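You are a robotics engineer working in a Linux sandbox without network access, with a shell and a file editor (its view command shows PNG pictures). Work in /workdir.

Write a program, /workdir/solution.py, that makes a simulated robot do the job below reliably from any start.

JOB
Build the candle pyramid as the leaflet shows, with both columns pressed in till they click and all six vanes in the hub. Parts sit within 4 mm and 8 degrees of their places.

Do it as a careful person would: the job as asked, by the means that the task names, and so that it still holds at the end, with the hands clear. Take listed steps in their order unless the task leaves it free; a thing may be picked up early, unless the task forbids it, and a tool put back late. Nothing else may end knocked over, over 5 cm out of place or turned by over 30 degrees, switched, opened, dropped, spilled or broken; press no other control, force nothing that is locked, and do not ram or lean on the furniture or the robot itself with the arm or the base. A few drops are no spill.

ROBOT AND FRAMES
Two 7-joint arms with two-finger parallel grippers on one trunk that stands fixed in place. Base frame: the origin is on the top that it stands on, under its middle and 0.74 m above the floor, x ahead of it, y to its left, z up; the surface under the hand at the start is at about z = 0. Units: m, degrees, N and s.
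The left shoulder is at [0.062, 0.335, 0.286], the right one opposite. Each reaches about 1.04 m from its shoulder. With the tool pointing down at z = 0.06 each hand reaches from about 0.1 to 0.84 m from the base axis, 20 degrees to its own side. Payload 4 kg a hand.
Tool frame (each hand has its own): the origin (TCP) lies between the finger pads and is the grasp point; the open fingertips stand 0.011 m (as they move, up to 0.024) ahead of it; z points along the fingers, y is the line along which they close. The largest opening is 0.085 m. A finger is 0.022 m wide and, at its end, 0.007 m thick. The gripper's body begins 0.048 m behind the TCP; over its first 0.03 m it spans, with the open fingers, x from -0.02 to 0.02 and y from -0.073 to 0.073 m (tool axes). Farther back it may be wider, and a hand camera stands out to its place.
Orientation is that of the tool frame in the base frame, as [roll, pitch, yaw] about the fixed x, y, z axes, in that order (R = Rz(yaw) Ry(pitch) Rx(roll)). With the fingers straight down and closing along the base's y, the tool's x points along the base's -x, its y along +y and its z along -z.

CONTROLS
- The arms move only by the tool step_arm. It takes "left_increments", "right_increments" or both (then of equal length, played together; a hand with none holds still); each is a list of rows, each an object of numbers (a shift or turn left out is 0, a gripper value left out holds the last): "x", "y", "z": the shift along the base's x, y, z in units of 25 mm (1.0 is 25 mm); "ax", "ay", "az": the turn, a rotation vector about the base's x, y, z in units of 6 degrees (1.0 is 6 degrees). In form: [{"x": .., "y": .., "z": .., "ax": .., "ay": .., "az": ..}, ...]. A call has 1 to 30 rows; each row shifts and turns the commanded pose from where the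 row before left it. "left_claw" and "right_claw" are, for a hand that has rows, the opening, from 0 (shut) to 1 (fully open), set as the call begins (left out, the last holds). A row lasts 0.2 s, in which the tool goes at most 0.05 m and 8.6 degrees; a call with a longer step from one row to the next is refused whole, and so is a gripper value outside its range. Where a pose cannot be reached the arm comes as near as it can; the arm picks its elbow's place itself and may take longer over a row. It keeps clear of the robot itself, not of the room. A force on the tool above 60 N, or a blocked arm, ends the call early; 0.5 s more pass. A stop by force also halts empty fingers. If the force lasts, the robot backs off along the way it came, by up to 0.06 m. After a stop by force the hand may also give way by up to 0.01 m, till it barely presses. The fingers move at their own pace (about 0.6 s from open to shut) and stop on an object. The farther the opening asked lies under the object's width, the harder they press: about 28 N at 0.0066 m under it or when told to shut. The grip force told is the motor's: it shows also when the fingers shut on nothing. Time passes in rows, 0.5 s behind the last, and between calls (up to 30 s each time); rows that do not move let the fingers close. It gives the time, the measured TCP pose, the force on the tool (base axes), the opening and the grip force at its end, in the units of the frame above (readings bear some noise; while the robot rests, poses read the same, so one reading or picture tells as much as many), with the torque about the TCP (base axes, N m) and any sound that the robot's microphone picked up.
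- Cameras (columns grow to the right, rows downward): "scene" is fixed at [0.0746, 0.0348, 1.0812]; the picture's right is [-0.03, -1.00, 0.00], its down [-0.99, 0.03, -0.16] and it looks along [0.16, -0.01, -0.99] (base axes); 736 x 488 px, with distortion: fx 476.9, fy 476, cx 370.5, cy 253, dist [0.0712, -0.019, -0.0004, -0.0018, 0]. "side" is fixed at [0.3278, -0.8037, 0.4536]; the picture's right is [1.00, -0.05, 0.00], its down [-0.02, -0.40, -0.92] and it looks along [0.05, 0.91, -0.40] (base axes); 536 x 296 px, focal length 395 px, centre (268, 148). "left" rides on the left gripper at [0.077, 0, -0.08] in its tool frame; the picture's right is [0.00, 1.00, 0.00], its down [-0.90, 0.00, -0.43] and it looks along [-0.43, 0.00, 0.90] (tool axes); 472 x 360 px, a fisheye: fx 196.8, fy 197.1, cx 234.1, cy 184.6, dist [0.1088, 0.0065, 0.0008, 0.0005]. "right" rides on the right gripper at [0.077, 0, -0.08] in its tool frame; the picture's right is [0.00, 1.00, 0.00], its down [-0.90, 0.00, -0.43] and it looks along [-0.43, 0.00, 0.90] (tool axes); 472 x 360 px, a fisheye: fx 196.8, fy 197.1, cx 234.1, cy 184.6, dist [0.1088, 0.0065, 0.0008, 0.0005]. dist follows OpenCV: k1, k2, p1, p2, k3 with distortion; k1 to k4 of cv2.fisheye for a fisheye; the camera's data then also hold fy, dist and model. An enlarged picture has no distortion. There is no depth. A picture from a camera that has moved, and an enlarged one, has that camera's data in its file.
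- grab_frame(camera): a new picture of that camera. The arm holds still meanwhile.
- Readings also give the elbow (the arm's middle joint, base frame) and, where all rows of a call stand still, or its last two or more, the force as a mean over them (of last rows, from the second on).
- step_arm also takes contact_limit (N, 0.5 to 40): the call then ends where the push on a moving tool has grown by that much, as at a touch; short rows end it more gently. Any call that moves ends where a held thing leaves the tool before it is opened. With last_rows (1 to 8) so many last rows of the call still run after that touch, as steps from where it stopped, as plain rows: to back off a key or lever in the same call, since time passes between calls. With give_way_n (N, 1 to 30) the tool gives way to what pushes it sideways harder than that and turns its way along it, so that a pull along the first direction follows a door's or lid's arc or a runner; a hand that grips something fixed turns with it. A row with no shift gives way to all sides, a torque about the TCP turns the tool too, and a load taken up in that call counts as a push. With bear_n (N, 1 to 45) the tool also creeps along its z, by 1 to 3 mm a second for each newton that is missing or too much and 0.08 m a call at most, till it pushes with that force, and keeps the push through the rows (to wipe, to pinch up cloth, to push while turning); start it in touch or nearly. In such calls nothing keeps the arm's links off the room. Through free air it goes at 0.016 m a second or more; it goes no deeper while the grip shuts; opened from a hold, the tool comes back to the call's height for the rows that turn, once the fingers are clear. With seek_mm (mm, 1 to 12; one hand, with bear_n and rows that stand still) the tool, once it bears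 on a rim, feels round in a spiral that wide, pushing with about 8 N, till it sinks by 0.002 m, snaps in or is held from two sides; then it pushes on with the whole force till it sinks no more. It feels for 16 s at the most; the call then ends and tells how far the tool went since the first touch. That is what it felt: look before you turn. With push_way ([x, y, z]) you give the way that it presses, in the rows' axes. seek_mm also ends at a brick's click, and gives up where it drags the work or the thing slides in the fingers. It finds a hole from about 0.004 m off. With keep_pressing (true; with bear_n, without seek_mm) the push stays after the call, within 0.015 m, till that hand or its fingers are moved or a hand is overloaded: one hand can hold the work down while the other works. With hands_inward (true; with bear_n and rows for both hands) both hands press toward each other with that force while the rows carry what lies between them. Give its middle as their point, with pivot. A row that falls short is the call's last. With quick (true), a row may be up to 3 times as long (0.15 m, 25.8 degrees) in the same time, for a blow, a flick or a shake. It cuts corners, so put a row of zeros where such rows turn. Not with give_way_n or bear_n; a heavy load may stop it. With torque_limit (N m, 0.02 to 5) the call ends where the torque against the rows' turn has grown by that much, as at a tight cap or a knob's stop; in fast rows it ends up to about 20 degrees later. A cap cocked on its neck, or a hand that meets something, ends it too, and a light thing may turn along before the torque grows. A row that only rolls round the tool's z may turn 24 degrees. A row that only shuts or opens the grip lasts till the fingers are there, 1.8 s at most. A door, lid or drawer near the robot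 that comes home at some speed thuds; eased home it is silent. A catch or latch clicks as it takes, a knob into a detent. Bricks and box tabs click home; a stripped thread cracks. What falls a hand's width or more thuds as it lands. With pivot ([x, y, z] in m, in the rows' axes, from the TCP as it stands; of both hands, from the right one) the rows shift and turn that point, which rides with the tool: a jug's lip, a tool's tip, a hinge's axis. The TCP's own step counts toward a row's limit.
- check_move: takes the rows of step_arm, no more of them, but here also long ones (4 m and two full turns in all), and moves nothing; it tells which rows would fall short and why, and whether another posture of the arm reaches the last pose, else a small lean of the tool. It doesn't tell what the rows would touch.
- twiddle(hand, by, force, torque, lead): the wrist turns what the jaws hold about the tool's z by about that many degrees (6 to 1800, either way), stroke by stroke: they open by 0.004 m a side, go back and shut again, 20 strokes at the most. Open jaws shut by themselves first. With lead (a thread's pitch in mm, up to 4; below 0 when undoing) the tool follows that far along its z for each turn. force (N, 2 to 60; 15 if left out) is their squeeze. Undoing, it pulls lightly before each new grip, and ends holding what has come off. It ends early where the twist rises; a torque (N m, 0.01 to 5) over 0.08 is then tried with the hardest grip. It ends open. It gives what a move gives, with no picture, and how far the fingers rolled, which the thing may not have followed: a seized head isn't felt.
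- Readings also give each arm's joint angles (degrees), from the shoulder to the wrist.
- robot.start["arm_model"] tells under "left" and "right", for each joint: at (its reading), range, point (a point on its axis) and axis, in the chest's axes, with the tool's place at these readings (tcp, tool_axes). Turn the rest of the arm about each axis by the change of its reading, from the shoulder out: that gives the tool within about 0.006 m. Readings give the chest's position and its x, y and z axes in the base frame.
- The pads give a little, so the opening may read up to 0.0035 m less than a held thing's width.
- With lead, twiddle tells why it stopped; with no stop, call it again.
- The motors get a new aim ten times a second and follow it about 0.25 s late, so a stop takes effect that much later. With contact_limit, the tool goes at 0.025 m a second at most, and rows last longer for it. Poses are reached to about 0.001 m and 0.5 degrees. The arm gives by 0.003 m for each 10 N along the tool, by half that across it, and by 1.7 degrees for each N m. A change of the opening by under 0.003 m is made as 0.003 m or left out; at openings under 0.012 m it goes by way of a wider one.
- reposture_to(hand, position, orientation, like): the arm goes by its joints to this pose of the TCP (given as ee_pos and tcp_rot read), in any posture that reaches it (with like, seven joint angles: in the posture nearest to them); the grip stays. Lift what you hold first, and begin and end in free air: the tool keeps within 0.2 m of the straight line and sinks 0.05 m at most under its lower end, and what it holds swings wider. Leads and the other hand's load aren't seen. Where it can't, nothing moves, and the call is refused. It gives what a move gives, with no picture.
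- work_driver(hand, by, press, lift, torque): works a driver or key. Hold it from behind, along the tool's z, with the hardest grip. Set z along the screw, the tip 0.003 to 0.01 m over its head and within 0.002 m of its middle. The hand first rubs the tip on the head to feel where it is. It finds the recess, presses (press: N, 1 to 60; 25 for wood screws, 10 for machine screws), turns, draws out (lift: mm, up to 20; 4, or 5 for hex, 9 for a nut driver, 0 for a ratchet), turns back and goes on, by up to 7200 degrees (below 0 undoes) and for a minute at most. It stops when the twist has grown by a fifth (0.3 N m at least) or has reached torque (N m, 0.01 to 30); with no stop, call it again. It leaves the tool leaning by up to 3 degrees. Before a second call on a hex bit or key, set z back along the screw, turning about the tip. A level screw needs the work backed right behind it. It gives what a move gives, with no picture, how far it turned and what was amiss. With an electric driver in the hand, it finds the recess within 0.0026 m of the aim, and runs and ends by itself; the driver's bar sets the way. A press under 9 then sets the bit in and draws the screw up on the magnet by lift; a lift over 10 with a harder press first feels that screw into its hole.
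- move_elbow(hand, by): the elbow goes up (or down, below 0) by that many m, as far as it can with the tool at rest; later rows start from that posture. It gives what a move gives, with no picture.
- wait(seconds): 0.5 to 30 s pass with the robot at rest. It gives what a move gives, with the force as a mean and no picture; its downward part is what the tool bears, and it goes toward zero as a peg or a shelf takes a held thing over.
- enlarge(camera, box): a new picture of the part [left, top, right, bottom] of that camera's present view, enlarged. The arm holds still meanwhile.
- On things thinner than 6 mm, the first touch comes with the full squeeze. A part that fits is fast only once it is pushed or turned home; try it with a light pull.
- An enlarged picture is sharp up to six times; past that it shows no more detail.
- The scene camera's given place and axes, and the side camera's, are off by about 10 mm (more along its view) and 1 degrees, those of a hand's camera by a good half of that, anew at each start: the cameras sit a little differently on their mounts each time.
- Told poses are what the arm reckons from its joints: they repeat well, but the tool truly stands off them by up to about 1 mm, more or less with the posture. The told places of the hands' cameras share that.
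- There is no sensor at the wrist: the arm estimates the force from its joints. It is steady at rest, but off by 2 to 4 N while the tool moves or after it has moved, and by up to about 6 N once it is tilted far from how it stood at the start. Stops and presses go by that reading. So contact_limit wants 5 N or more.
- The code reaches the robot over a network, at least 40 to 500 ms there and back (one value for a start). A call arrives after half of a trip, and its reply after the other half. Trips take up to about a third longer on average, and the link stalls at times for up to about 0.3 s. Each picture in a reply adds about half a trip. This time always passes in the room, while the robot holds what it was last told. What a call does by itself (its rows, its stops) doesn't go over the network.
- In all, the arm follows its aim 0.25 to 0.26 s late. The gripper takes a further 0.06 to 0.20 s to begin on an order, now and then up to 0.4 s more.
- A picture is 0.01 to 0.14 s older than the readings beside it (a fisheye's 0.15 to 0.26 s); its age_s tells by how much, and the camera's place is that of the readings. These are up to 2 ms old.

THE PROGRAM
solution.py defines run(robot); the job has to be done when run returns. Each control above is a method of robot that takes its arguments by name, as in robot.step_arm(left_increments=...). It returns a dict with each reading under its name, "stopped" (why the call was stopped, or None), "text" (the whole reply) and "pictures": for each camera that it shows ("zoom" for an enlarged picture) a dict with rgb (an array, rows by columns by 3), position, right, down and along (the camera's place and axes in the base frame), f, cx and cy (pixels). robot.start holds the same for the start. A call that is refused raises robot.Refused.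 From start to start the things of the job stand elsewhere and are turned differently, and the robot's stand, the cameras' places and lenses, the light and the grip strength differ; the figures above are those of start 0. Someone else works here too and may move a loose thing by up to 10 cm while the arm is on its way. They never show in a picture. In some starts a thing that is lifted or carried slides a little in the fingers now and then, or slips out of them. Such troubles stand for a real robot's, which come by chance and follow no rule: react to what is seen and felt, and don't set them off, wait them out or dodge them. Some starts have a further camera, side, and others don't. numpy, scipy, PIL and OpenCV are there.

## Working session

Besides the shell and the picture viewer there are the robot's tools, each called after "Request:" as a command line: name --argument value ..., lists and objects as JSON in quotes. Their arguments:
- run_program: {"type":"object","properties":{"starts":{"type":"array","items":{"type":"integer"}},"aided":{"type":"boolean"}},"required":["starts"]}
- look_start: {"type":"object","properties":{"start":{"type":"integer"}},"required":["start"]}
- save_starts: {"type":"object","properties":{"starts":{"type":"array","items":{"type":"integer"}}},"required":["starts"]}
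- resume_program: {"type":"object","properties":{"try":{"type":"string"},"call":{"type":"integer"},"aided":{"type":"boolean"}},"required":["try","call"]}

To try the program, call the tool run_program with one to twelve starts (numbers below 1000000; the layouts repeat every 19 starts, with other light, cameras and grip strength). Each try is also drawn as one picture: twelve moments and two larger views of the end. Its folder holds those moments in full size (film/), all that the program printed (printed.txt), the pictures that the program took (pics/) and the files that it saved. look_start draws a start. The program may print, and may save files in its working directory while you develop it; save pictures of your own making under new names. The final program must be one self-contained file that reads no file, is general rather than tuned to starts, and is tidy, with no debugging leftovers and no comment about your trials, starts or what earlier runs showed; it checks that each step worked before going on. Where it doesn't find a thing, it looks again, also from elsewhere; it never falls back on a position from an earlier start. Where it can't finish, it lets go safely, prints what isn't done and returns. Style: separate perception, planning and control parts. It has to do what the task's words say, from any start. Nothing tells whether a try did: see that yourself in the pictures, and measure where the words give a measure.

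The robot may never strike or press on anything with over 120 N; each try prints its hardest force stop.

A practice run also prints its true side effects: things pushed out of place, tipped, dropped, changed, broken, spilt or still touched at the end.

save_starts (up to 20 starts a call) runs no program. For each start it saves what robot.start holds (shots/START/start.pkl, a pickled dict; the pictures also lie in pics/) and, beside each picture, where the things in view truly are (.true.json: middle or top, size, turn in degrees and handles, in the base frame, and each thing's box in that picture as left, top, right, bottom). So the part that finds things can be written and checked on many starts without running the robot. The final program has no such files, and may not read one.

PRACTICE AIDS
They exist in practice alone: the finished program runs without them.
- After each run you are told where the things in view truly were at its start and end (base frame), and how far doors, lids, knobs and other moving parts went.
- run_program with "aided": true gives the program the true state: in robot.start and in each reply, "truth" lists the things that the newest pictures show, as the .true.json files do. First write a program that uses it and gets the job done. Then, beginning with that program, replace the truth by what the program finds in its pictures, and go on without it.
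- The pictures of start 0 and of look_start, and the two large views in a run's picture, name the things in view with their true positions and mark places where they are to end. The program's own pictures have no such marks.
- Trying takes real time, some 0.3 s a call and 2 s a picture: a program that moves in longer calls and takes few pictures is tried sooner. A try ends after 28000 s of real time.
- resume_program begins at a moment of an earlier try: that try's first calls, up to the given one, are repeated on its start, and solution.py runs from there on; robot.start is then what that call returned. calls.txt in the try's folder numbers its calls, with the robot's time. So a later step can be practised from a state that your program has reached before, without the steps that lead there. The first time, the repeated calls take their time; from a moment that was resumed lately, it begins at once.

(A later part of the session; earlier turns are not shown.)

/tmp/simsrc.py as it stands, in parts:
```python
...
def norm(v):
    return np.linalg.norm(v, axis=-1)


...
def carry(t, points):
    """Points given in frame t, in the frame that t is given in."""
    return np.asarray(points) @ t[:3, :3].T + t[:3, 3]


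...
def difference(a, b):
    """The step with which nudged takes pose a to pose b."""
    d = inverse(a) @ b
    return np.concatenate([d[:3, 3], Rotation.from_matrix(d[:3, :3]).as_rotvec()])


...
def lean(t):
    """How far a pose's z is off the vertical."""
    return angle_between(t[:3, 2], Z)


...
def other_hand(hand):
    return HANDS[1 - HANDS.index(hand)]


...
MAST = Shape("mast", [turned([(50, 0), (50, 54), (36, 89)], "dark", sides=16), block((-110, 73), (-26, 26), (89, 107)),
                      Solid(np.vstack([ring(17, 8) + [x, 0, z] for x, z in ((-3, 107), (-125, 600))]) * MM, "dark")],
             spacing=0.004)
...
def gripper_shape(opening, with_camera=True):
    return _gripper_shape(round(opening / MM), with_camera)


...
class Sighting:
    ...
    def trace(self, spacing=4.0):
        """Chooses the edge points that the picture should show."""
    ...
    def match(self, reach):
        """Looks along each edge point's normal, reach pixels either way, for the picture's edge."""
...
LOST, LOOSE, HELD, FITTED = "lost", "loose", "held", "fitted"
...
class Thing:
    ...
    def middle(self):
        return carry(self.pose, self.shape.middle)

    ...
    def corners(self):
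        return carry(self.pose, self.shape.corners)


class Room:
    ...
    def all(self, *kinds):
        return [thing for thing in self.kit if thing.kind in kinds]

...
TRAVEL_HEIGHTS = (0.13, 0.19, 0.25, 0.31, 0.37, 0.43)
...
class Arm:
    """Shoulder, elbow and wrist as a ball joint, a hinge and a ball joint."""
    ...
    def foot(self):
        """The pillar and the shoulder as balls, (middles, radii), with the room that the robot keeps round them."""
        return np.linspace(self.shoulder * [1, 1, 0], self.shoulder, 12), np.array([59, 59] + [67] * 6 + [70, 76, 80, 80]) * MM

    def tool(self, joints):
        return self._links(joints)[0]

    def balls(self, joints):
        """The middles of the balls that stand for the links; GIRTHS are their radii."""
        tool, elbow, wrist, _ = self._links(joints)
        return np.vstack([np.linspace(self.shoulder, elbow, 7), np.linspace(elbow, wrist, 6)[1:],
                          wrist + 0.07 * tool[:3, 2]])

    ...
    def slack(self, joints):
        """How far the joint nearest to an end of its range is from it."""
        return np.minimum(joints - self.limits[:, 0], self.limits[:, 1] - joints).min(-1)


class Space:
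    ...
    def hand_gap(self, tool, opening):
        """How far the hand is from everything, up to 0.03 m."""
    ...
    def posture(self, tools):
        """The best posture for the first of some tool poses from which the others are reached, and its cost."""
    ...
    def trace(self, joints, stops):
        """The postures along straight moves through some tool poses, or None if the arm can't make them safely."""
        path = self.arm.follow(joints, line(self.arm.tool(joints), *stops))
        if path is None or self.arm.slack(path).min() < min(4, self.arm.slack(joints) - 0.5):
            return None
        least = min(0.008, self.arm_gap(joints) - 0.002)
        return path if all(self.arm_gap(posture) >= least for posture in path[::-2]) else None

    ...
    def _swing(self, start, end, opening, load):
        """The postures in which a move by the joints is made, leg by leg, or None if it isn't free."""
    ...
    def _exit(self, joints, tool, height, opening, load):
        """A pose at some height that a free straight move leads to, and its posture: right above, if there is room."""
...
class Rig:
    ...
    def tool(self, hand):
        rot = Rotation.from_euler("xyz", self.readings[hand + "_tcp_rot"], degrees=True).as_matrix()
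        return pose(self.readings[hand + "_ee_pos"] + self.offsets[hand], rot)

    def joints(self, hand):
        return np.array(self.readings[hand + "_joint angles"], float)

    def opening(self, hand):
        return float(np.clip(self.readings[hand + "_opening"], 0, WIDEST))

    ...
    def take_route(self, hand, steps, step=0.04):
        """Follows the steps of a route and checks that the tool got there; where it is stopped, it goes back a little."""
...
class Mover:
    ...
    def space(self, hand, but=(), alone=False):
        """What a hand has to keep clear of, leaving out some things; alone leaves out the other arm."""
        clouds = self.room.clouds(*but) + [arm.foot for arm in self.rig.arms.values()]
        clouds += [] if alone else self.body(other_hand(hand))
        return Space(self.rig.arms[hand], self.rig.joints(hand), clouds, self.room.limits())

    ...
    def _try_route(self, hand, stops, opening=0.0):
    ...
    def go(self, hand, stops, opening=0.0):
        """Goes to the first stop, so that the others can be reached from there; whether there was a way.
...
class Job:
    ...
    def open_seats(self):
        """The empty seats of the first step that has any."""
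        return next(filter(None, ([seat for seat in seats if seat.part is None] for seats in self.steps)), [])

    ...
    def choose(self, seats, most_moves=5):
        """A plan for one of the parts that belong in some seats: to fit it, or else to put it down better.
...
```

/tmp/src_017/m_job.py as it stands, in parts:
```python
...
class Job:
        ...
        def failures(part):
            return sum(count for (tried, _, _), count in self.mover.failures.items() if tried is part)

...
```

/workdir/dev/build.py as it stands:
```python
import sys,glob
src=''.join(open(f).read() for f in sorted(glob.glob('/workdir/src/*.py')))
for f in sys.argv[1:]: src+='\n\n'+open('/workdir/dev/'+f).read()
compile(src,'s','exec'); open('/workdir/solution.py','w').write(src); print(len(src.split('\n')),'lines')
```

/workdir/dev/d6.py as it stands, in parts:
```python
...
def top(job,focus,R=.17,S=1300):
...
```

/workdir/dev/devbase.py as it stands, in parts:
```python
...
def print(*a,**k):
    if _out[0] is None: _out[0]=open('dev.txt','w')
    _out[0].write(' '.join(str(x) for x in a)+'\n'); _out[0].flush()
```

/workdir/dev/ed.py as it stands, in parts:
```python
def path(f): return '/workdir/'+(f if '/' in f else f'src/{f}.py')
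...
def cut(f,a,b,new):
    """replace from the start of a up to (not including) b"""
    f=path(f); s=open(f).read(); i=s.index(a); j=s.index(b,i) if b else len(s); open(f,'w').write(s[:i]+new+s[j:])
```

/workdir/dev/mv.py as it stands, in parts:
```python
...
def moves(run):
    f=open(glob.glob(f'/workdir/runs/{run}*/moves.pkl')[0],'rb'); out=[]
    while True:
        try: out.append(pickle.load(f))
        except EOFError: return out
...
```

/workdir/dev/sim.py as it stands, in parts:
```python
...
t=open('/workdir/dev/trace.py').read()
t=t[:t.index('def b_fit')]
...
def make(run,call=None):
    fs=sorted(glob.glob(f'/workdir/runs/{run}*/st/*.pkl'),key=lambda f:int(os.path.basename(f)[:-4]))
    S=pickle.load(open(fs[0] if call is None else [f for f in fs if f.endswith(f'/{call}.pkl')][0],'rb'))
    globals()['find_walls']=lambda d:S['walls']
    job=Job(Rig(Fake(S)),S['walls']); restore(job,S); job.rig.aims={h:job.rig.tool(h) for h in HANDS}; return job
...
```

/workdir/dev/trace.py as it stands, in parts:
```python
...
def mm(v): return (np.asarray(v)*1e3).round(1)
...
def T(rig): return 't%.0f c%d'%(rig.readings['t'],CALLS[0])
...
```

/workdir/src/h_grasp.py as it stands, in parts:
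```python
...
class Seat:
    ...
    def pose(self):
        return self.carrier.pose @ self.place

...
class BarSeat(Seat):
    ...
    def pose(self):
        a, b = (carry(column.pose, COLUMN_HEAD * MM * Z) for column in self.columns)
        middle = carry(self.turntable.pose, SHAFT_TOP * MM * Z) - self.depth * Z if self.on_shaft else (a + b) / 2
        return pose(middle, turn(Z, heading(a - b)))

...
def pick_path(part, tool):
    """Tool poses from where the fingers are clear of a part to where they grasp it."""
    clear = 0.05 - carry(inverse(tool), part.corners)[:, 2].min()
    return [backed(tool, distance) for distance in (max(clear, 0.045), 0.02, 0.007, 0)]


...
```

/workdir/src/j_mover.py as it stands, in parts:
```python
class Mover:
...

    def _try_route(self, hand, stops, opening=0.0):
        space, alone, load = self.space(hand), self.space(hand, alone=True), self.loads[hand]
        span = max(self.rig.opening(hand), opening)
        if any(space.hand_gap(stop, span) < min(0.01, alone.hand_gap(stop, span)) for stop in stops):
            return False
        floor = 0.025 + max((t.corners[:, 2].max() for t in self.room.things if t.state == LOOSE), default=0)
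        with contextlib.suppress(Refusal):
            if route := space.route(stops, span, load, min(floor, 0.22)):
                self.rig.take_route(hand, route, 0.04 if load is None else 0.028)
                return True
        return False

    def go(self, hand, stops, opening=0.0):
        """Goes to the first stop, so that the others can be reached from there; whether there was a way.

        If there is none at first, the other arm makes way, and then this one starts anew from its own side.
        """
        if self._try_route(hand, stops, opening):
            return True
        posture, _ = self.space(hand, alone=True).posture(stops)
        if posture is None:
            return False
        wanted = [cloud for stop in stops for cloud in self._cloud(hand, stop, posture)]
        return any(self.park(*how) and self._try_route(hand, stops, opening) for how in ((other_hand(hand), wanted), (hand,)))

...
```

```bash
cd /workdir; for k in 40 41 43; do echo == $k; grep -n -B7 -A2 "can't be brought\|found no way" runs/027_start$k/dev.txt | cut -c1-170 | grep -v "meas \|press t" | head -48; done; sed -n 56,63p runs/027_start44/dev.txt | cut -c1-200
```

```text
== 40
292- inserted t1196 c647 clicked False off [ 0.6 -0.4 -0.6] F [-1.2 -0.4  0.8]
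294-
295-PLAN t1199 c651 vane [  79.8 -116.9    7.3] lean 38 left Seat cost 18/228 tilt 15 side 18 cpu 119
296- park right True t1206 c652
297- park left True t1209 c653
298:Setback: the left hand found no way to the vane.
299-
300-PLAN t1209 c653 vane [  79.8 -116.9    7.3] lean 38 left Seat cost 14/258 tilt 15 side 18 cpu 120
301- park right True t1211 c654
302- park left True t1213 c655
303:Setback: the left hand found no way to the vane.
304-
305-PLAN t1213 c655 vane [214.2 229.9   7.3] lean 39 right Seat cost 10/123 tilt 39 side -27 cpu 122
306- park left True t1219 c656
307- park right True t1224 c657
308:Setback: the right hand found no way to the vane.
309-
310-PLAN t1224 c657 vane [214.2 229.9   7.3] lean 39 right Seat cost 6/154 tilt 39 side -27 cpu 133
311- park left True t1231 c658
312- park right True t1236 c659
313:Setback: the right hand found no way to the vane.
314-
315-PLAN t1236 c659 vane [383.9 310.8   7.4] lean 39 left Seat cost 18/144 tilt 16 side -3 cpu 143
== 41
343- park left True t1524 c729
344- confirm 0.88 [ 0.6 -0.5 -0.1] 0.8 pic 198
345- picked t1553 c739 opening 9.9
346- park left True t1554 c740
347- park right True t1565 c742
349- LOSE vane held [ 179.8 -279.8   11.4]
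350:Setback: the vane can't be brought to its place as it is held.
351-SURVEY t1604 c757 lost [] ba91 ho90 ra82 tu92 hu72 ba99 co82 co79 va88 va75 va90 va87 va91 va93 ca100 ca85 ca100 ca99 tr72 tr76 to86 kn94 kn97 cpu 153
352-
353-PLAN t1604 c757 vane [ 180.4 -278.7    6.8] lean 31 left Spot cost 36/294 tilt 55 side -86 cpu 168
354- park right True t1627 c758
355- confirm 0.96 [-1.6 -1.5  0.1] 1.0 pic 203
356- picked t1655 c771 opening 8.0
357:  >> REFUSED call 773 reposture_to {'hand': '', 'position': [0.36, -0.072, 0.317], 'orientation': [158.591, -13.86, -23.146], 'like': [73.18, 15.101, 37.678, 95.8, -3
358- park right True t1665 c774
359:  >> REFUSED call 776 reposture_to {'hand': '', 'position': [0.363, -0.066, 0.315], 'orientation': [158.742, -13.356, -22.688], 'like': [70.778, 14.926, 35.506, 95.89
360- park left True t1676 c779
361:  >> REFUSED call 781 reposture_to {'hand': '', 'position': [0.344, 0.395, 0.106], 'orientation': [180.0, -54.0, 135.0], 'like': [29.978, 52.154, 25.666, 100.945, 11.
363- LOSE vane held [359.9 379.8  13.3]
364:Setback: the vane can't be brought to its place as it is held.
365-SURVEY t1731 c797 lost [] ba91 ho90 ra82 tu92 hu72 ba99 co82 co79 va88 va75 va90 va87 va91 va92 ca100 ca85 ca100 ca99 tr72 tr76 to86 kn94 kn97 cpu 178
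366-
== 43
300- park left True t1362 c613
301- park right False t1362 c613
302- park left True t1370 c614
303- park right False t1370 c614
304- park left True t1379 c615
305- park right False t1379 c615
306- LOSE vane held [171.4 362.4   7.2]
307:Setback: the vane can't be brought to its place as it is held.
308- park right True t1398 c619
309-SURVEY t1421 c627 lost [] ba89 ho96 ra90 tu94 hu74 ba100 co80 co72 va93 va93 va91 va91 va90 va89 ca91 ca89 ca98 ca97 tr74 tr77 to83 kn97 kn81 cpu 206
--
394- inserted t1814 c808 clicked False off [-0.2 -0.4 -1. ] F [-0.3  1.1  1. ]
396-
397-PLAN t1817 c812 vane [461.1 639.5   7. ] lean 38 left Seat cost 18/230 tilt 5 side -137 cpu 242
398- confirm 0.74 [-0.8 -1.1 -0.1] 1.1 pic 210
399- picked t1842 c822 opening 8.5
400:  >> REFUSED call 824 reposture_to {'hand': '', 'position': [0.316, 0.196, 0.311], 'orientation': [-179.449, 12.508, 146.357], 'like': [97.75, -21.802, 49.206, 116.73
401- park right True t1848 c825
402:  >> REFUSED call 827 reposture_to {'hand': '', 'position': [0.316, 0.196, 0.311], 'orientation': [-179.449, 12.508, 146.357], 'like': [97.75, -21.802, 49.206, 116.73
403- park left True t1854 c828
 confirm 0.91 [-0.1 -0.5 -0. ] 0.1 pic 52

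PLAN t305 c162 toadstool [ 434.6 -219.4    9.4] lean 83 right Seat cost 52/197 tilt 18 side -168 cpu 52
 confirm 0.63 [ 0.4  0.6 -0. ] 1.0 pic 53
 picked t330 c175 opening 20.4
 meas r sup 0.74 0.00 0.00 part [-0.3  0.3  0.3  0.  -2.3  0.2] guide [0. 0. 0. 0. 0. 0.] off [-0.6 -0.2 69.8] 2.3 pic 54
 LOSE toadstool held [ 540.2 -339.     9.7]
Setback: the toadstool can't be brought to its place as it is held.
```

```bash
cd /workdir; grep -h "REFUSED" runs/027_start*/dev.txt | cut -c1-600; cat dev/mv.py dev/el.py | head -70
```

```text
  >> REFUSED call 773 reposture_to {'hand': '', 'position': [0.36, -0.072, 0.317], 'orientation': [158.591, -13.86, -23.146], 'like': [73.18, 15.101, 37.678, 95.8, -31.975, 56.946, 1.998]} left {'left': [86.0, 2.0, 14.0, 118.0, -59.0, 13.0, 67.0], 'right': [7.0, 27.0, 50.0, 69.0, -21.0, 92.0, 129.0]} reposture_to was refused: it found no way there; nothing moved
  >> REFUSED call 776 reposture_to {'hand': '', 'position': [0.363, -0.066, 0.315], 'orientation': [158.742, -13.356, -22.688], 'like': [70.778, 14.926, 35.506, 95.891, -31.196, 57.017, 1.514]} left {'left': [86.0, 2.0, 14.0, 118.0, -59.0, 13.0, 67.0], 'right': [-5.0, 23.0, 52.0, 75.0, -18.0, 90.0, 144.0]} reposture_to was refused: it found no way there; nothing moved
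  >> REFUSED call 781 reposture_to {'hand': '', 'position': [0.344, 0.395, 0.106], 'orientation': [180.0, -54.0, 135.0], 'like': [29.978, 52.154, 25.666, 100.945, 11.692, 74.853, -147.925]} left {'left': [10.0, -6.0, 5.0, 103.0, 0.0, 84.0, 83.0], 'right': [-5.0, 23.0, 52.0, 75.0, -18.0, 90.0, 144.0]} reposture_to was refused: it found no way there; nothing moved
  >> REFUSED call 263 reposture_to {'hand': '', 'position': [0.254, -0.039, 0.19], 'orientation': [179.918, 55.081, 154.979], 'like': [95.175, 33.941, -0.0, 114.448, 47.494, 74.219, 28.058]} right {'left': [-18.0, 7.0, -11.0, 90.0, 1.0, 83.0, 97.0], 'right': [102.0, 44.0, 41.0, 94.0, -5.0, 93.0, -148.0]} reposture_to was refused: it found no way there; nothing moved
  >> REFUSED call 266 reposture_to {'hand': '', 'position': [0.254, -0.039, 0.19], 'orientation': [179.918, 55.081, 154.979], 'like': [95.175, 33.941, -0.0, 114.448, 47.494, 74.219, 28.058]} right {'left': [-18.0, 7.0, -11.0, 90.0, 1.0, 84.0, 98.0], 'right': [102.0, 42.0, 41.0, 95.0, -5.0, 93.0, -148.0]} reposture_to was refused: it found no way there; nothing moved
  >> REFUSED call 824 reposture_to {'hand': '', 'position': [0.316, 0.196, 0.311], 'orientation': [-179.449, 12.508, 146.357], 'like': [97.75, -21.802, 49.206, 116.737, 20.85, 66.53, 158.337]} left {'left': [-69.0, 45.0, -44.0, 97.0, 32.0, 49.0, 150.0], 'right': [18.0, 35.0, -3.0, 93.0, -64.0, 81.0, -52.0]} reposture_to was refused: it found no way there; nothing moved
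  >> REFUSED call 827 reposture_to {'hand': '', 'position': [0.316, 0.196, 0.311], 'orientation': [-179.449, 12.508, 146.357], 'like': [97.75, -21.802, 49.206, 116.737, 20.85, 66.53, 158.337]} left {'left': [-69.0, 46.0, -44.0, 96.0, 32.0, 50.0, 150.0], 'right': [3.0, 6.0, 18.0, 91.0, -2.0, 84.0, -46.0]} reposture_to was refused: it found no way there; nothing moved
"""mv.py RUN A B: logged moves"""
import pickle,sys,glob,numpy as np
def moves(run):
    f=open(glob.glob(f'/workdir/runs/{run}*/moves.pkl')[0],'rb'); out=[]
    while True:
        try: out.append(pickle.load(f))
        except EOFError: return out
if __name__=='__main__':
    np.set_printoptions(precision=1,suppress=True,linewidth=200)
    for c,name,a,q0,T0,q1,st in moves(sys.argv[1]):
        if int(sys.argv[2])<=c<=int(sys.argv[3]):
            h=a.get('hand') or [k[:-11] for k in a if k.endswith('_increments')][0]
            rows=a.get(h+'_increments',[]); s=np.array([sum(r.get(k,0) for r in rows) for k in('x','y','z','ax','ay','az')])*np.repeat([25,6],3)
            print(c,name[:4],h,T0[h][:3,3]*1e3,len(rows),s,{k:round(v,3) for k,v in a.items() if isinstance(v,(int,float))},q1[h].round(),(st or '')[:50])
from sim import *
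from mv import moves
def load_moves(runs):
    D=[]
    for run in runs:
        job=make(run); prevT={}
        for c,name,a,q0,T0,q1,st in moves(run):
            if name!='step_arm' or st: continue
            h=[k[:-11] for k in a if k.endswith('_increments')][0]; arm=job.rig.arms[h]; T=arm.tool(q0[h]); Ts=[]
            for r in a[h+'_increments']:
                T=pose(T[:3,3]+.025*np.array([r.get(k,0) for k in 'xyz']),Rotation.from_rotvec([6*r.get(k,0) for k in('ax','ay','az')],degrees=True).as_matrix()@T[:3,:3]); Ts.append(T)
            if norm(arm.tool(q1[h])[:3,3]-T[:3,3])<.01: D.append((run,c,h,arm,q0[h],Ts,q1[h]))
    return D
if __name__=='__main__':
    D=load_moves(['023_start%d'%k for k in (39,50,53,54,55,56)]); pickle.dump([(r,c,h,q0,Ts,q1) for r,c,h,a,q0,Ts,q1 in D],open('/tmp/mv.pkl','wb'))
    R=[]
    for run,c,h,arm,q0,Ts,q1 in D:
        L=norm(Ts[-1][:3,3]-arm.tool(q0)[:3,3])
        p=arm.follow(q0,line(arm.tool(q0),*Ts))
        if p is None: print('none',run,c); continue
        e=norm(arm._links(p[-1])[1]-arm._links(q1)[1]); R.append((e,L,run,c,h,len(Ts),q0,p[-1],q1))
    E=np.array([r[:2] for r in R])
    for lo,hi in ((0,.005),(.005,.05),(.05,.15),(.15,.3),(.3,.5),(.5,2)):
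        m=(E[:,1]>=lo)&(E[:,1]<hi); print(lo,hi,m.sum(),mm(np.percentile(E[m,0],[50,90,99,100])))
    for r in sorted(R,key=lambda r:-r[0])[:14]: print(mm(r[:2]),*r[2:6],r[6].round(),r[7].round(),r[8].round())
    print(arm.limits.T)
```

```bash
cd /workdir/dev; cat > /tmp/a.py <<'E'
from sim import *
from mv import moves
import re,ast
def feats(job,h,q0,q1,qo):
    arm=job.rig.arms[h]; o=job.rig.arms[other_hand(h)]; path=np.linspace(q0,q1,40); T=[arm.tool(q) for q in path]; P=np.array([t[:3,3] for t in T])
    ch=np.linspace(P[0],P[-1],40); dev=norm(P-ch).max(); sink=min(P[0,2],P[-1,2])-P[:,2].min()
    ob=o.balls(qo); B=np.array([arm.balls(q) for q in path]); H=np.array([carry(t,gripper_shape(.01).corners) for t in T])
    oth=min((norm(B[:,:,None]-ob)-Arm.GIRTHS-Arm.GIRTHS[:,None]).min(),(norm(H[:,:,None]-ob)-Arm.GIRTHS).min())
    feet=min((norm(H[:,:,None]-a.foot[0])-a.foot[1]).min() for a in (arm,o)); mast=min(cKDTree(MAST.skin).query(H.reshape(-1,3))[0].min(),(cKDTree(MAST.skin).query(B)[0]-Arm.GIRTHS).min())
    return np.array([dev*1e3,sink*1e3,oth*1e3,feet*1e3,mast*1e3,np.abs(q1-q0).max(),np.abs(q1-q0).sum(),arm.slack(path).min(),H[...,2].min()*1e3,np.degrees(norm(difference(T[0],T[-1])[3:])),max(180-lean(t) for t in T)])
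A=[]
print('dev sink other feet mast maxj sumj slack lowz turn tilt')
for k in (38,40,41,42,43,44):
    run=f'027_start{k}'; job=make(run)
    for c,name,a,q0,T0,q1,st in moves(run):
        if name=='reposture_to': h=a['hand']; A.append(np.r_[feats(job,h,q0[h],np.array(a['like']),q0[other_hand(h)]),np.abs(q1[h]-a['like']).max()])
    for l in open(f'/workdir/runs/{run}/dev.txt'):
        m=re.match(r'.*REFUSED call (\d+) reposture_to (\{.*?\}) (\w+) (\{.*?\})',l)
        if m: a=ast.literal_eval(m[2]); q=ast.literal_eval(m[4]); h=m[3]; print(k,m[1],feats(job,h,np.array(q[h]),np.array(a['like']),np.array(q[other_hand(h)])).round())
A=np.array(A); print(len(A)); print(np.percentile(A,[0,2,50,90,98,100],axis=0).round())
E
PYTHONPATH=.:$PYTHONPATH python3 /tmp/a.py
```

```text
dev sink other feet mast maxj sumj slack lowz turn tilt
41 773 [ 36.   0.  65.  85. 179.  65. 208.  27. 289.  66.  54.]
41 776 [ 37.   0.  74.  85. 179.  65. 209.  27. 287.  67.  54.]
41 781 [ 31.   0. 395. 142. 260. 231. 353.  27.  85. 141.  54.]
42 263 [ 48.   0.  88. 134.  33. 176. 326.  24. 153. 140.  56.]
42 266 [ 48.   0.  95. 144.  33. 176. 323.  24. 154. 140.  56.]
43 824 [123.   0. 257. 112. 260. 167. 384.  17.  64.  78.  24.]
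43 827 [125.   0. 438. 112. 260. 167. 385.  17.  60.  78.  24.]
189
[[  3.   0.  38.  34.  10.  17.  62.   5.  36.   4.   1.   0.]
 [  5.   0.  50.  39.  25.  29.  92.   9.  60.  14.   6.   0.]
 [ 33.   0. 180. 153. 249.  93. 245.  24. 285.  99.  36.   2.]
 [ 84.  13. 461. 246. 260. 195. 399.  32. 349. 170.  58.   5.]
 [136.  31. 520. 282. 260. 229. 425.  38. 401. 178.  66.  10.]
 [144.  35. 520. 323. 260. 270. 512.  42. 404. 178.  66.  18.]]
```

```bash
cd /workdir/dev; cat > /tmp/a.py <<'E'
from d6 import *
ims=[]
for run,c in (('027_start40',651),('027_start40',655)):
    job=make(run,c); 
    if c==655:
        for v in job.room.all('vane'):
            if v.middle[0]<.1: job.mover.failures[v]=2
    seats=job.open_seats(); p=job.choose(seats); h=p.hand; v=p.part; path=pick_path(v,v.pose@p.tool); stops=[path[0],path[-1]]
    print(run,c,mm(v.middle),h,p.cost,'q',job.rig.joints(h),'tool',mm(job.rig.tool(h)[:3,3]),'other',mm(job.rig.tool(other_hand(h))[:3,3]))
    for alone in (False,True):
        sp=job.mover.space(h,alone=alone); best,cost=sp.posture(stops); print(' best',best,cost, 'gap',sp.hand_gap(path[0],.085),sp.hand_gap(path[0],p.opening),'opening',job.rig.opening(h))
        if best is None: continue
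        for ht in TRAVEL_HEIGHTS:
            op=max(p.opening,job.rig.opening(h))
            s,rise=sp._exit(sp.joints,sp.arm.tool(sp.joints),ht,op,None); e,qe=sp._exit(best,stops[0],ht,op,None)
            po=e is not None and sp.posture([e,*stops])[0]
            print('   ',ht,s is not None,e is not None and mm(e[:3,3]),po, po is not None and po is not False and (sp.trace(po,stops) is not None, bool(sp._swing(rise,po,op,None)),sp.hand_gap(e,op)))
    ims.append(top(job,v,.3,800))
cv2.imwrite('/workdir/view/a.png',np.hstack(ims))
E
PYTHONPATH=.:$PYTHONPATH python3 /tmp/a.py; grep -n "^PLAN.*vane" ../runs/027_start40/dev.txt | cut -c1-130
```

```text
027_start40 651 [  79.8 -116.9    7.3] left 227.68621365059474 q [ 14.1  23.5   5.8  94.1 -50.5  89.8 -55. ] tool [375.7  36.  341.6] other [303.7 -74.4 262.9]
 best None inf gap 0.03 0.03 opening 0.0256
 best [ 80.769  45.337   0.     84.813  -3.675  64.651 -96.265] 87.52754874812506 gap 0.03 0.03 opening 0.0256
    0.13 True [ 116.1 -127.8  130. ] [ 80.769  41.245  -0.     82.251  -3.507  71.291 -96.715] (True, False, np.float64(0.03))
    0.19 True [ 116.1 -127.8  190. ] [ 80.769  37.198   0.     77.687  -3.374  79.887 -97.248] (True, True, np.float64(0.03))
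    0.25 True [ 116.1 -127.8  250. ] [ 80.769  34.26    0.     71.404  -3.322  89.092 -97.788] (True, True, np.float64(0.03))
    0.31 True [ 116.1 -127.8  310. ] [ 80.769  32.614   0.     63.144  -3.362  98.981 -98.366] (True, True, np.float64(0.03))
    0.37 True [ 116.1 -127.8  370. ] [ 80.769  32.563  -0.     52.279  -3.532 109.877 -99.043] (True, True, np.float64(0.03))
    0.43 True [103.9 -28.5 430. ] None False
027_start40 655 [214.2 229.9   7.3] right 123.09908489899021 q [-10.1  21.6  42.9  74.6 -14.6  89.2 -21.2] tool [ 417.7 -605.7  359.8] other [417.5 204.9 359.9]
 best [ 84.466  39.674  -0.    123.476 129.805  25.939 124.274] 19.761493097906904 gap 0.027950319045739733 0.02577439639998792 opening 0.0148
    0.13 True [213.9 180.9 130. ] [ 84.466  30.355  -0.    121.74  106.946  20.566 149.067] (True, False, np.float64(0.03))
    0.19 True [261.8 166.5 190. ] [ 76.489  21.869  -0.    119.392 -99.417 -15.246   3.677] (True, False, np.float64(0.03))
    0.25 True [309.6 152.  250. ] [  20.169   28.017  -67.044  114.166 -102.472  -41.012   21.791] (True, False, np.float64(0.03))
    0.31 True [309.6 152.  310. ] [  10.958   31.089  -84.976  107.614 -108.597  -54.107   31.206] (True, False, np.float64(0.03))
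    0.37 True [309.6 152.  370. ] [-167.24   -47.178   70.632   99.706  -99.195  -84.067   32.731] (True, False, np.float64(0.02971847859186118))
    0.43 True False False False
 best [ 84.466  39.674  -0.    123.476 129.805  25.939 124.274] 19.761493097906904 gap 0.027950319045739733 0.02577439639998792 opening 0.0148
    0.13 True [213.9 180.9 130. ] [ 84.466  30.355  -0.    121.74  106.946  20.566 149.067] (True, False, np.float64(0.03))
    0.19 True [261.8 166.5 190. ] [ 76.489  21.869  -0.    119.392 -99.417 -15.246   3.677] (True, True, np.float64(0.03))
    0.25 True [309.6 152.  250. ] [  20.169   28.017  -67.044  114.166 -102.472  -41.012   21.791] (True, False, 0.03)
    0.31 True [309.6 152.  310. ] [  10.958   31.089  -84.976  107.614 -108.597  -54.107   31.206] (True, False, 0.03)
    0.37 True [309.6 152.  370. ] [-167.24   -47.178   70.632   99.706  -99.195  -84.067   32.731] (True, False, 0.03)
    0.43 True [367.1 134.7 430. ] None False
264:PLAN t1100 c591 vane [ 457.7 -120.3    7.3] lean 38 right Seat cost 10/110 tilt 17 side 79 cpu 109
279:PLAN t1149 c621 vane [393.2  46.9   6.5] lean 32 right Seat cost 10/111 tilt 13 side -17 cpu 114
295:PLAN t1199 c651 vane [  79.8 -116.9    7.3] lean 38 left Seat cost 18/228 tilt 15 side 18 cpu 119
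300:PLAN t1209 c653 vane [  79.8 -116.9    7.3] lean 38 left Seat cost 14/258 tilt 15 side 18 cpu 120
305:PLAN t1213 c655 vane [214.2 229.9   7.3] lean 39 right Seat cost 10/123 tilt 39 side -27 cpu 122
310:PLAN t1224 c657 vane [214.2 229.9   7.3] lean 39 right Seat cost 6/154 tilt 39 side -27 cpu 133
315:PLAN t1236 c659 vane [383.9 310.8   7.4] lean 39 left Seat cost 18/144 tilt 16 side -3 cpu 143
321:PLAN t1268 c672 vane [383.1 310.6   7.4] lean 39 right Seat cost 10/173 tilt 26 side -6 cpu 146
336:PLAN t1322 c703 vane [411.4 202.4  21.1] lean 6 left Seat cost 18/117 tilt 15 side -90 cpu 149
352:PLAN t1385 c738 vane [  79.8 -116.9    7.3] lean 38 left Seat cost 10/313 tilt 10 side 15 cpu 152
367:PLAN t1434 c768 vane [214.2 229.9   7.3] lean 39 left Seat cost 10/181 tilt 39 side -27 cpu 155
```

```bash
cd /workdir/dev; cat > /tmp/e.py <<'E'
from ed import *
cut('j_mover','    def _try_route','    def go(self','''    def _try_route(self, hand, stops, opening=0.0):
        """Goes to the first stop if a route is found; where the robot refuses one, the next lies higher."""
        space, alone, load = self.space(hand), self.space(hand, alone=True), self.loads[hand]
        span = max(self.rig.opening(hand), opening)
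        if any(space.hand_gap(stop, span) < min(0.01, alone.hand_gap(stop, span)) for stop in stops):
            return False
        floor = min(0.025 + max((t.corners[:, 2].max() for t in self.room.things if t.state == LOOSE), default=0), 0.22)
        for _ in range(3):
            route = space.route(stops, span, load, floor)
            if not route:
                break
            with contextlib.suppress(Refusal):
                self.rig.take_route(hand, route, 0.04 if load is None else 0.028)
                return True
            space, floor = self.space(hand), max(floor + 0.05, self.rig.tool(hand)[2, 3] + 0.03)
        return False

''')
E
PYTHONPATH=.:$PYTHONPATH python3 /tmp/e.py; cat simall.sh; cd ..; cat src/a_geometry.py src/b_shapes_core.py; sed -n 48,112p src/c_kit.py; sed -n 143,150p src/c_kit.py
```

```text
#!/bin/bash
# simall.sh RUN...: offline builds, two at a time
mkdir -p /tmp/so; cd /workdir/dev
printf '%s\n' "$@" | xargs -P2 -I{} sh -c 'mkdir -p /tmp/so/{}; python3 -u sim.py {} > /tmp/so/{}/dev.txt 2>&1'
"""Builds the candle pyramid of the leaflet with a two-armed robot.

The file has these parts, in this order: geometry, the shapes of the kit, perception, planning, control, the job.
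Lengths are in metres and angles in degrees, unless a name or a docstring says otherwise.
"""
import collections
import contextlib
import functools
import heapq
import itertools
import math
import re
from dataclasses import dataclass, replace

import cv2
import numpy as np
from scipy import ndimage
from scipy.spatial import ConvexHull, cKDTree
from scipy.spatial.transform import Rotation

# ======================================================================================================================
# Geometry
# ======================================================================================================================

MM = 0.001
X, Y, Z = np.eye(3)
HANDS = ("left", "right")


def unit(v):
    v = np.asarray(v, float)
    return v / np.maximum(np.linalg.norm(v, axis=-1, keepdims=True), 1e-12)


def norm(v):
    return np.linalg.norm(v, axis=-1)


def wrap(angle, period=360.0):
    return (angle + period / 2) % period - period / 2


def heading(v):
    return math.degrees(math.atan2(v[1], v[0]))


def angle_between(a, b):
    return math.degrees(math.acos(np.clip(unit(a) @ unit(b), -1, 1)))


def turn(axis, angle):
    """The rotation matrix about an axis."""
    x, y, z = unit(axis)
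    c, s = math.cos(math.radians(angle)), math.sin(math.radians(angle))
    k = np.array([[0, -z, y], [z, 0, -x], [-y, x, 0]])
    return np.eye(3) + s * k + (1 - c) * k @ k


def turn_onto(a, b):
    """The least rotation that takes direction a to direction b."""
    axis = np.cross(a, b)
    if norm(axis) < 1e-9:
        axis = np.cross(a, X if abs(unit(a)[0]) < 0.9 else Y)
    return turn(axis, angle_between(a, b))


def rotation_vector(rot):
    return Rotation.from_matrix(rot).as_rotvec(degrees=True)


def pose(place=(0, 0, 0), rot=None):
    out = np.eye(4)
    out[:3, 3] = place
    if rot is not None:
        out[:3, :3] = rot
    return out


def spin(angle):
    """The pose that turns about z."""
    return pose(rot=turn(Z, angle))


def inverse(t):
    return pose(-t[:3, :3].T @ t[:3, 3], t[:3, :3].T)


def carry(t, points):
    """Points given in frame t, in the frame that t is given in."""
    return np.asarray(points) @ t[:3, :3].T + t[:3, 3]


def shifted(t, by):
    return pose(t[:3, 3] + by, t[:3, :3])


def swung(t, pivot, angle):
    """A pose turned about the z axis of another."""
    return pivot @ spin(angle) @ inverse(pivot) @ t


def nudged(t, step):
    """A pose moved by (shift in metres, rotation vector in radians) in its own axes."""
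    return t @ pose(step[:3], Rotation.from_rotvec(step[3:]).as_matrix())


def difference(a, b):
    """The step with which nudged takes pose a to pose b."""
    d = inverse(a) @ b
    return np.concatenate([d[:3, 3], Rotation.from_matrix(d[:3, :3]).as_rotvec()])


def between(a, b, share):
    rot = Rotation.from_rotvec(share * Rotation.from_matrix(b[:3, :3] @ a[:3, :3].T).as_rotvec()).as_matrix()
    return pose(a[:3, 3] + share * (b[:3, 3] - a[:3, 3]), rot @ a[:3, :3])


def lean(t):
    """How far a pose's z is off the vertical."""
    return angle_between(t[:3, 2], Z)


def ring(radius, count, phase=0.0, z=0.0):
    a = np.radians(phase + 360.0 * np.arange(count) / count)
    return np.stack([radius * np.cos(a), radius * np.sin(a), np.full(count, z)], 1)


def thinned(points, spacing):
    """The first of the points in each cube of a grid."""
    return points[np.sort(np.unique(np.floor(points / spacing).astype(int), axis=0, return_index=True)[1])]


def raised(t, height):
    """A pose lifted to a height, if it is lower."""
    return shifted(t, max(0.0, height - t[2, 3]) * Z)


def line(*stops):
    """Poses, up to 15 mm and 5 degrees apart, along the straight ways through some stops, without the first."""
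    poses = []
    for a, b in zip(stops, stops[1:]):
        step = difference(a, b)
        count = max(1, math.ceil(norm(step[:3]) / 0.015), math.ceil(math.degrees(norm(step[3:])) / 5))
        poses += [between(a, b, (k + 1) / count) for k in range(count)]
    return poses


def other_hand(hand):
    return HANDS[1 - HANDS.index(hand)]


# ======================================================================================================================
# Shapes: things are unions of convex solids, with holes marked on their faces
# ======================================================================================================================

OUTLINE, CREASE, RIM = 0, 1, 2


def near_rays(eye, points, centre, radius):
    """Which of the rays from an eye to some points meet a ball."""
    rays = points - eye
    share = np.clip(rays @ (centre - eye) / (rays * rays).sum(1), 0, 1)
    return np.flatnonzero(norm(eye + share[:, None] * rays - centre) < radius)


class Solid:
    """The convex hull of some points."""

    def __init__(self, points, colour):
        self.colour = colour
        self.hull = ConvexHull(points)
        self.corners = self.hull.points[self.hull.vertices]
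        self.planes = self.hull.equations[np.unique(self.hull.equations.round(5), axis=0, return_index=True)[1]]
        self.middle = (self.corners.min(0) + self.corners.max(0)) / 2
        self.radius = norm(self.corners - self.middle).max()

    def edges(self):
        """Both ends of each edge, and the normals of the faces that meet there."""
        hull = self.hull
        face, corner = np.nonzero(hull.neighbors > np.arange(len(hull.neighbors))[:, None])
        one, other = hull.equations[face, :3], hull.equations[hull.neighbors[face, corner], :3]
        ends = [hull.points[hull.simplices[face, (corner + k) % 3]] for k in (1, 2)]
        real = (one * other).sum(1) < 0.9999
        return ends[0][real], ends[1][real], one[real], other[real]

    def hides(self, eye, points, margin):
        """Which points lie behind this solid, grown by the margin."""
        near = near_rays(eye, points, self.middle, self.radius + abs(margin))
        hidden = np.zeros(len(points), bool)
        if len(near):
            start = self.planes[:, :3] @ eye + self.planes[:, 3] - margin
            rate = (points[near] - eye) @ self.planes[:, :3].T
            cross = -start / np.where(np.abs(rate) < 1e-12, 1e-12, rate)
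            enter = np.where(rate < 0, cross, 0).max(1)
            hidden[near] = enter < np.where(rate >= 0, cross, 1).min(1)
        return hidden


def turned(profile, colour, at=(0, 0), sides=36):
    """A solid turned about z from a convex profile of (radius, height) in millimetres."""
    points = np.vstack([ring(r, sides, z=z) for r, z in profile])
    return Solid((points + [at[0], at[1], 0]) * MM, colour)


def rounded(radius, middle, low, high, count=9, stretch=1.0):
    """The profile of a ball between two latitudes."""
    return [(radius * math.cos(a), middle + stretch * radius * math.sin(a))
            for a in np.radians(np.linspace(low, high, count))]


def prism(outline, low, high, colour, frame=np.eye(4)):
    """A solid from a convex outline in x and y and two heights, in millimetres."""
    points = [(x, y, z) for x, y in outline for z in (low, high)]
    return Solid(carry(frame, np.array(points) * MM), colour)


def oblong(length, width, corner=0.0):
    """The outline of a rectangle with round corners."""
    return [(math.copysign(length / 2 - corner, x) + corner * x, math.copysign(width / 2 - corner, y) + corner * y)
            for x, y, _ in ring(1, 24, 7.5)]


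def block(xs, ys, zs, colour="dark"):
    return prism(list(itertools.product(xs, ys)), *zs, colour)


def round_hole(x, y, z, width, way=1):
    """A hole's rim in millimetres, and whether it opens along z or against it."""
    return (ring(width / 2, 24, z=z) + [x, y, 0]) * MM, way


def square_hole(x, y, z, width, yaw=0.0):
    return (ring(width / math.sqrt(2), 4, 45 + yaw, z) + [x, y, 0]) * MM, 1


class Shape:
    """A rigid thing, with points along all edges that a camera may see."""

    def __init__(self, name, solids, holes=(), spacing=0.7 * MM):
        self.name, self.solids, self.holes = name, solids, holes
        self.corners = np.vstack([solid.corners for solid in solids])
        self.middle = (self.corners.min(0) + self.corners.max(0)) / 2
        self.radius = norm(self.corners - self.middle).max()
        lines = []
        for index, solid in enumerate(solids):
            a, b, one, other = solid.edges()
            lines.append((a, b, one, other, one + other, np.full(len(a), index)))
        for rim, way in holes:
            face, following = np.tile(way * Z, (len(rim), 1)), np.roll(rim, 1, 0)
            lines.append((rim, following, face, face, (rim + following) / 2 - rim.mean(0), np.full(len(rim), -1)))
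        a, b, one, other, outward, owner = (np.concatenate(column) for column in zip(*lines))
        counts = np.ceil(norm(b - a) / spacing).astype(int)
        line = np.repeat(np.arange(len(a)), counts)
        share = (np.arange(len(line)) - np.repeat(np.cumsum(counts) - counts, counts) + 0.5) / counts[line]
        self.points = a[line] + share[:, None] * (b - a)[line]
        self.tangents, self.outward, self.owner = unit(b - a)[line], unit(outward)[line], owner[line]
        self.faces = one[line], other[line]
        self.sharp = ((one * other).sum(1) < math.cos(math.radians(50)))[line]

    def candidates(self, eye):
        """The edge points that face an eye, and their kinds."""
        rays = eye - self.points
        one, other = ((face * rays).sum(1) > 0 for face in self.faces)
        kinds = np.where(self.owner < 0, RIM, np.where(one != other, OUTLINE, CREASE))
        index = np.flatnonzero((one != other) | (one & other & (self.sharp | (self.owner < 0))))
        return index, kinds[index]

    def hides(self, eye, points, margin):
        hidden = np.zeros(len(points), bool)
        if len(near_rays(eye, points, self.middle, self.radius + abs(margin))):
            for solid in self.solids:
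                hidden |= solid.hides(eye, points, margin)
        return hidden

    def holds(self, points, margin):
        """Which points lie inside the shape, grown by the margin."""
        return np.any([(points @ s.planes[:, :3].T + s.planes[:, 3]).max(1) < margin for s in self.solids], 0)

    def visible(self, where, eye, blockers, centre, radius):
        """The share of the edges near a centre that face an eye and are in its plain view."""
        back = inverse(where)
        points = self.points[self.candidates(carry(back, eye))[0]]
        points = points[norm(points - carry(back, centre)) < radius]
        points = points[::max(1, len(points) // 80)]
        points = carry(where, points[~self.hides(carry(back, eye), points, -0.04 * MM)])
        hidden = np.zeros(len(points), bool)
        for other, place in blockers:
            if len(near_rays(eye, centre[None], carry(place, other.middle), other.radius + radius)):
                back = inverse(place)
                hidden |= other.hides(carry(back, eye), carry(back, points), 0.7 * MM)
        return (~hidden).sum() / max(len(points), 1)

    def skin(self):
        """Points all over the surface, a few millimetres apart."""
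        spacing, chance = max(2 * MM, self.radius / 40), np.random.default_rng(0)
        found = [self.corners, self.points]
        for solid in self.solids:
            triangles = solid.hull.points[solid.hull.simplices]
            areas = norm(np.cross(triangles[:, 1] - triangles[:, 0], triangles[:, 2] - triangles[:, 0])) / 2
            drawn = chance.choice(len(areas), int(3 * areas.sum() / spacing ** 2), p=areas / areas.sum())
            found.append(np.einsum("nk,nkd->nd", chance.dirichlet([1, 1, 1], len(drawn)), triangles[drawn]))
        return thinned(np.vstack(found), spacing)


def toadstool_shape():
    return Shape("toadstool", [pin(6, 0, 8, "wood"), turned([(7.4, FIGURE_PEG), (5.8, 27)], "white"),
                               turned([(10.6, 27)] + rounded(10.6, 27.4, 0, 80, 7, 0.73), "red")])


def vane_shape():
    blade = [(x, side * width) for x, width in ((23.9, 6.95), (80.6, 20.1), (88.7, 12.1)) for side in (1, -1)]
    return Shape("vane", [block((-4.05, 30.5), (-3.97, 3.97), (0, 9.4), "wood"),
                          block((-3.9, 3.9), (-3.75, 3.75), (-VANE_PEG, 0), "wood"),
                          prism(blade, -1.6, 0, "wood", pose([0, 0, 5.5 * MM], turn(X, 30)))])


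SHAPES = {shape.name: shape for shape in (
    base_shape(), column_shape(), turntable_shape(), tree_shape(), toadstool_shape(), vane_shape(),
    Shape("candle", [turned([(5.8, 0), (7, 1.3), (7, 55.5), (1.5, 60.3)], "red")]),
    Shape("bar", [prism(oblong(152, 24, 8), 0, BAR_TOP, "wood")],
          [round_hole(x, 0, z, width, way) for x, width in ((-COLUMN_REACH, 6.9), (0, 7.5), (COLUMN_REACH, 6.9))
           for z, way in ((BAR_TOP, 1), (0, -1))]),
    Shape("knob", [turned(rounded(KNOB_RADIUS, KNOB_MIDDLE, -54, 85, 13), "red")], [round_hole(0, 0, 0, 7.5, -1)]),
    Shape("hub", [turned([(27.35, 0), (27.9, 0.55), (27.9, HUB_TOP - 0.55), (27.35, HUB_TOP)], "red", sides=48)],
          [square_hole(x, y, HUB_TOP, 8.8, 60 * k) for k, (x, y, _) in enumerate(ring(HUB_REACH, 6))]
          + [round_hole(0, 0, 0, 7.5, -1)]),
    Shape("holder", [prism(oblong(190, 215, 4), 0, 18, "brown")]),
    Shape("rack", [prism(oblong(200, 70, 4), 0, 21, "brown")],
          [square_hole(x, y, 21, 9.5) for x in (-70, 0, 70) for y in (-20, 20)]))}

KIT = {"base": 1, "holder": 1, "rack": 1, "turntable": 1, "hub": 1, "bar": 1, "column": 2, "vane": 6, "candle": 4,
       "tree": 2, "toadstool": 1, "knob": 2}
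HOLE_PERIODS = {"base": 180, "turntable": 120, "hub": 60}
OUTLINE_PERIODS = {"holder": 180, "rack": 180, "bar": 180, "vane": 360}
RESTS = {"base": [(0, 0)], "holder": [(0, 0)], "rack": [(0, 0)], "turntable": [(0, 0), (0, 31), (0, 103)],
         "hub": [(0, 0), (0, 180), (0, 90)], "bar": [(0, 0), (90, 0)], "column": [(0, 0), (0, 90)],
         "vane": [(-34, 9), (0, 0), (89, 0), (-89, 0), (150, 0)], "candle": [(0, 0), (0, 90)],
         "tree": [(0, 0), (0, 99), (0, 72)], "toadstool": [(0, 0), (0, 81), (0, 180)], "knob": [(0, 0), (0, 180)]}


def resting(kind, roll, pitch, level=0.0):
    """The pose of a part that rests at some level, with its middle over the origin."""
    rot, shape = turn(Y, pitch) @ turn(X, roll), SHAPES[kind]
    return pose([*-(rot @ shape.middle)[:2], level - (shape.corners @ rot[2]).min()], rot)


BALL = Shape("ball", [turned(rounded(65, 0, -75, 75, 5), "white", sides=10)], spacing=0.05)
PILLAR = Shape("pillar", [turned([(53, 0), (53, 290)], "white", sides=12)], spacing=0.05)
MAST = Shape("mast", [turned([(50, 0), (50, 54), (36, 89)], "dark", sides=16), block((-110, 73), (-26, 26), (89, 107)),
                      Solid(np.vstack([ring(17, 8) + [x, 0, z] for x, z in ((-3, 107), (-125, 600))]) * MM, "dark")],
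             spacing=0.004)
WIDEST = 0.085
MOUNT = pose([0.077, 0, -0.08], turn(Y, -25.5) @ turn(Z, 90))
FISHEYE = {"focal": np.array([196.8, 197.1]), "centre": np.array([234.1, 184.6]), "size": np.array([472, 360])}


def fisheye_pixels(seen):
    """Where points of a hand camera's frame lie in its plain picture."""
    angle = np.arctan2(norm(seen[..., :2]), seen[..., 2])[..., None]
    return FISHEYE["centre"] + FISHEYE["focal"] * unit(seen[..., :2]) * (angle + 0.1088 * angle ** 3 + 0.0065 * angle ** 5)


def fingertip(opening):
    """How far the fingertips stand ahead of the TCP."""
    return math.sqrt(0.057 ** 2 - (opening / 2 - 0.0056) ** 2) - 0.0326



def hand_turn(side, tilt=0.0):
    """The tool pointing down with its camera toward a heading; a tilt leans the hand over to the camera's side."""
    return turn(Z, side) @ turn(Y, tilt) @ np.diag([1.0, -1.0, -1.0])
```

```bash
cd /workdir/dev; time ./simall.sh 017_start25 018_start37; tail -n 3 /tmp/so/017_start25/dev.txt /tmp/so/018_start37/dev.txt; grep -c Setback /tmp/so/017_start25/dev.txt /tmp/so/018_start37/dev.txt; cd ..; python3 dev/build.py devbase.py trace.py; ls dev/resume.txt
```

```text
==> /tmp/so/017_start25/dev.txt <==
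 park right True t1151 c538
The pyramid is built.
END t 1151 cpu 59

==> /tmp/so/018_start37/dev.txt <==
 park right True t1190 c546
The pyramid is built.
END t 1190 cpu 99
/tmp/so/017_start25/dev.txt:0
/tmp/so/018_start37/dev.txt:3
3205 lines
real	1m39.682s
user	2m38.040s
sys	0m0.628s
ls: cannot access 'dev/resume.txt': No such file or directory
```

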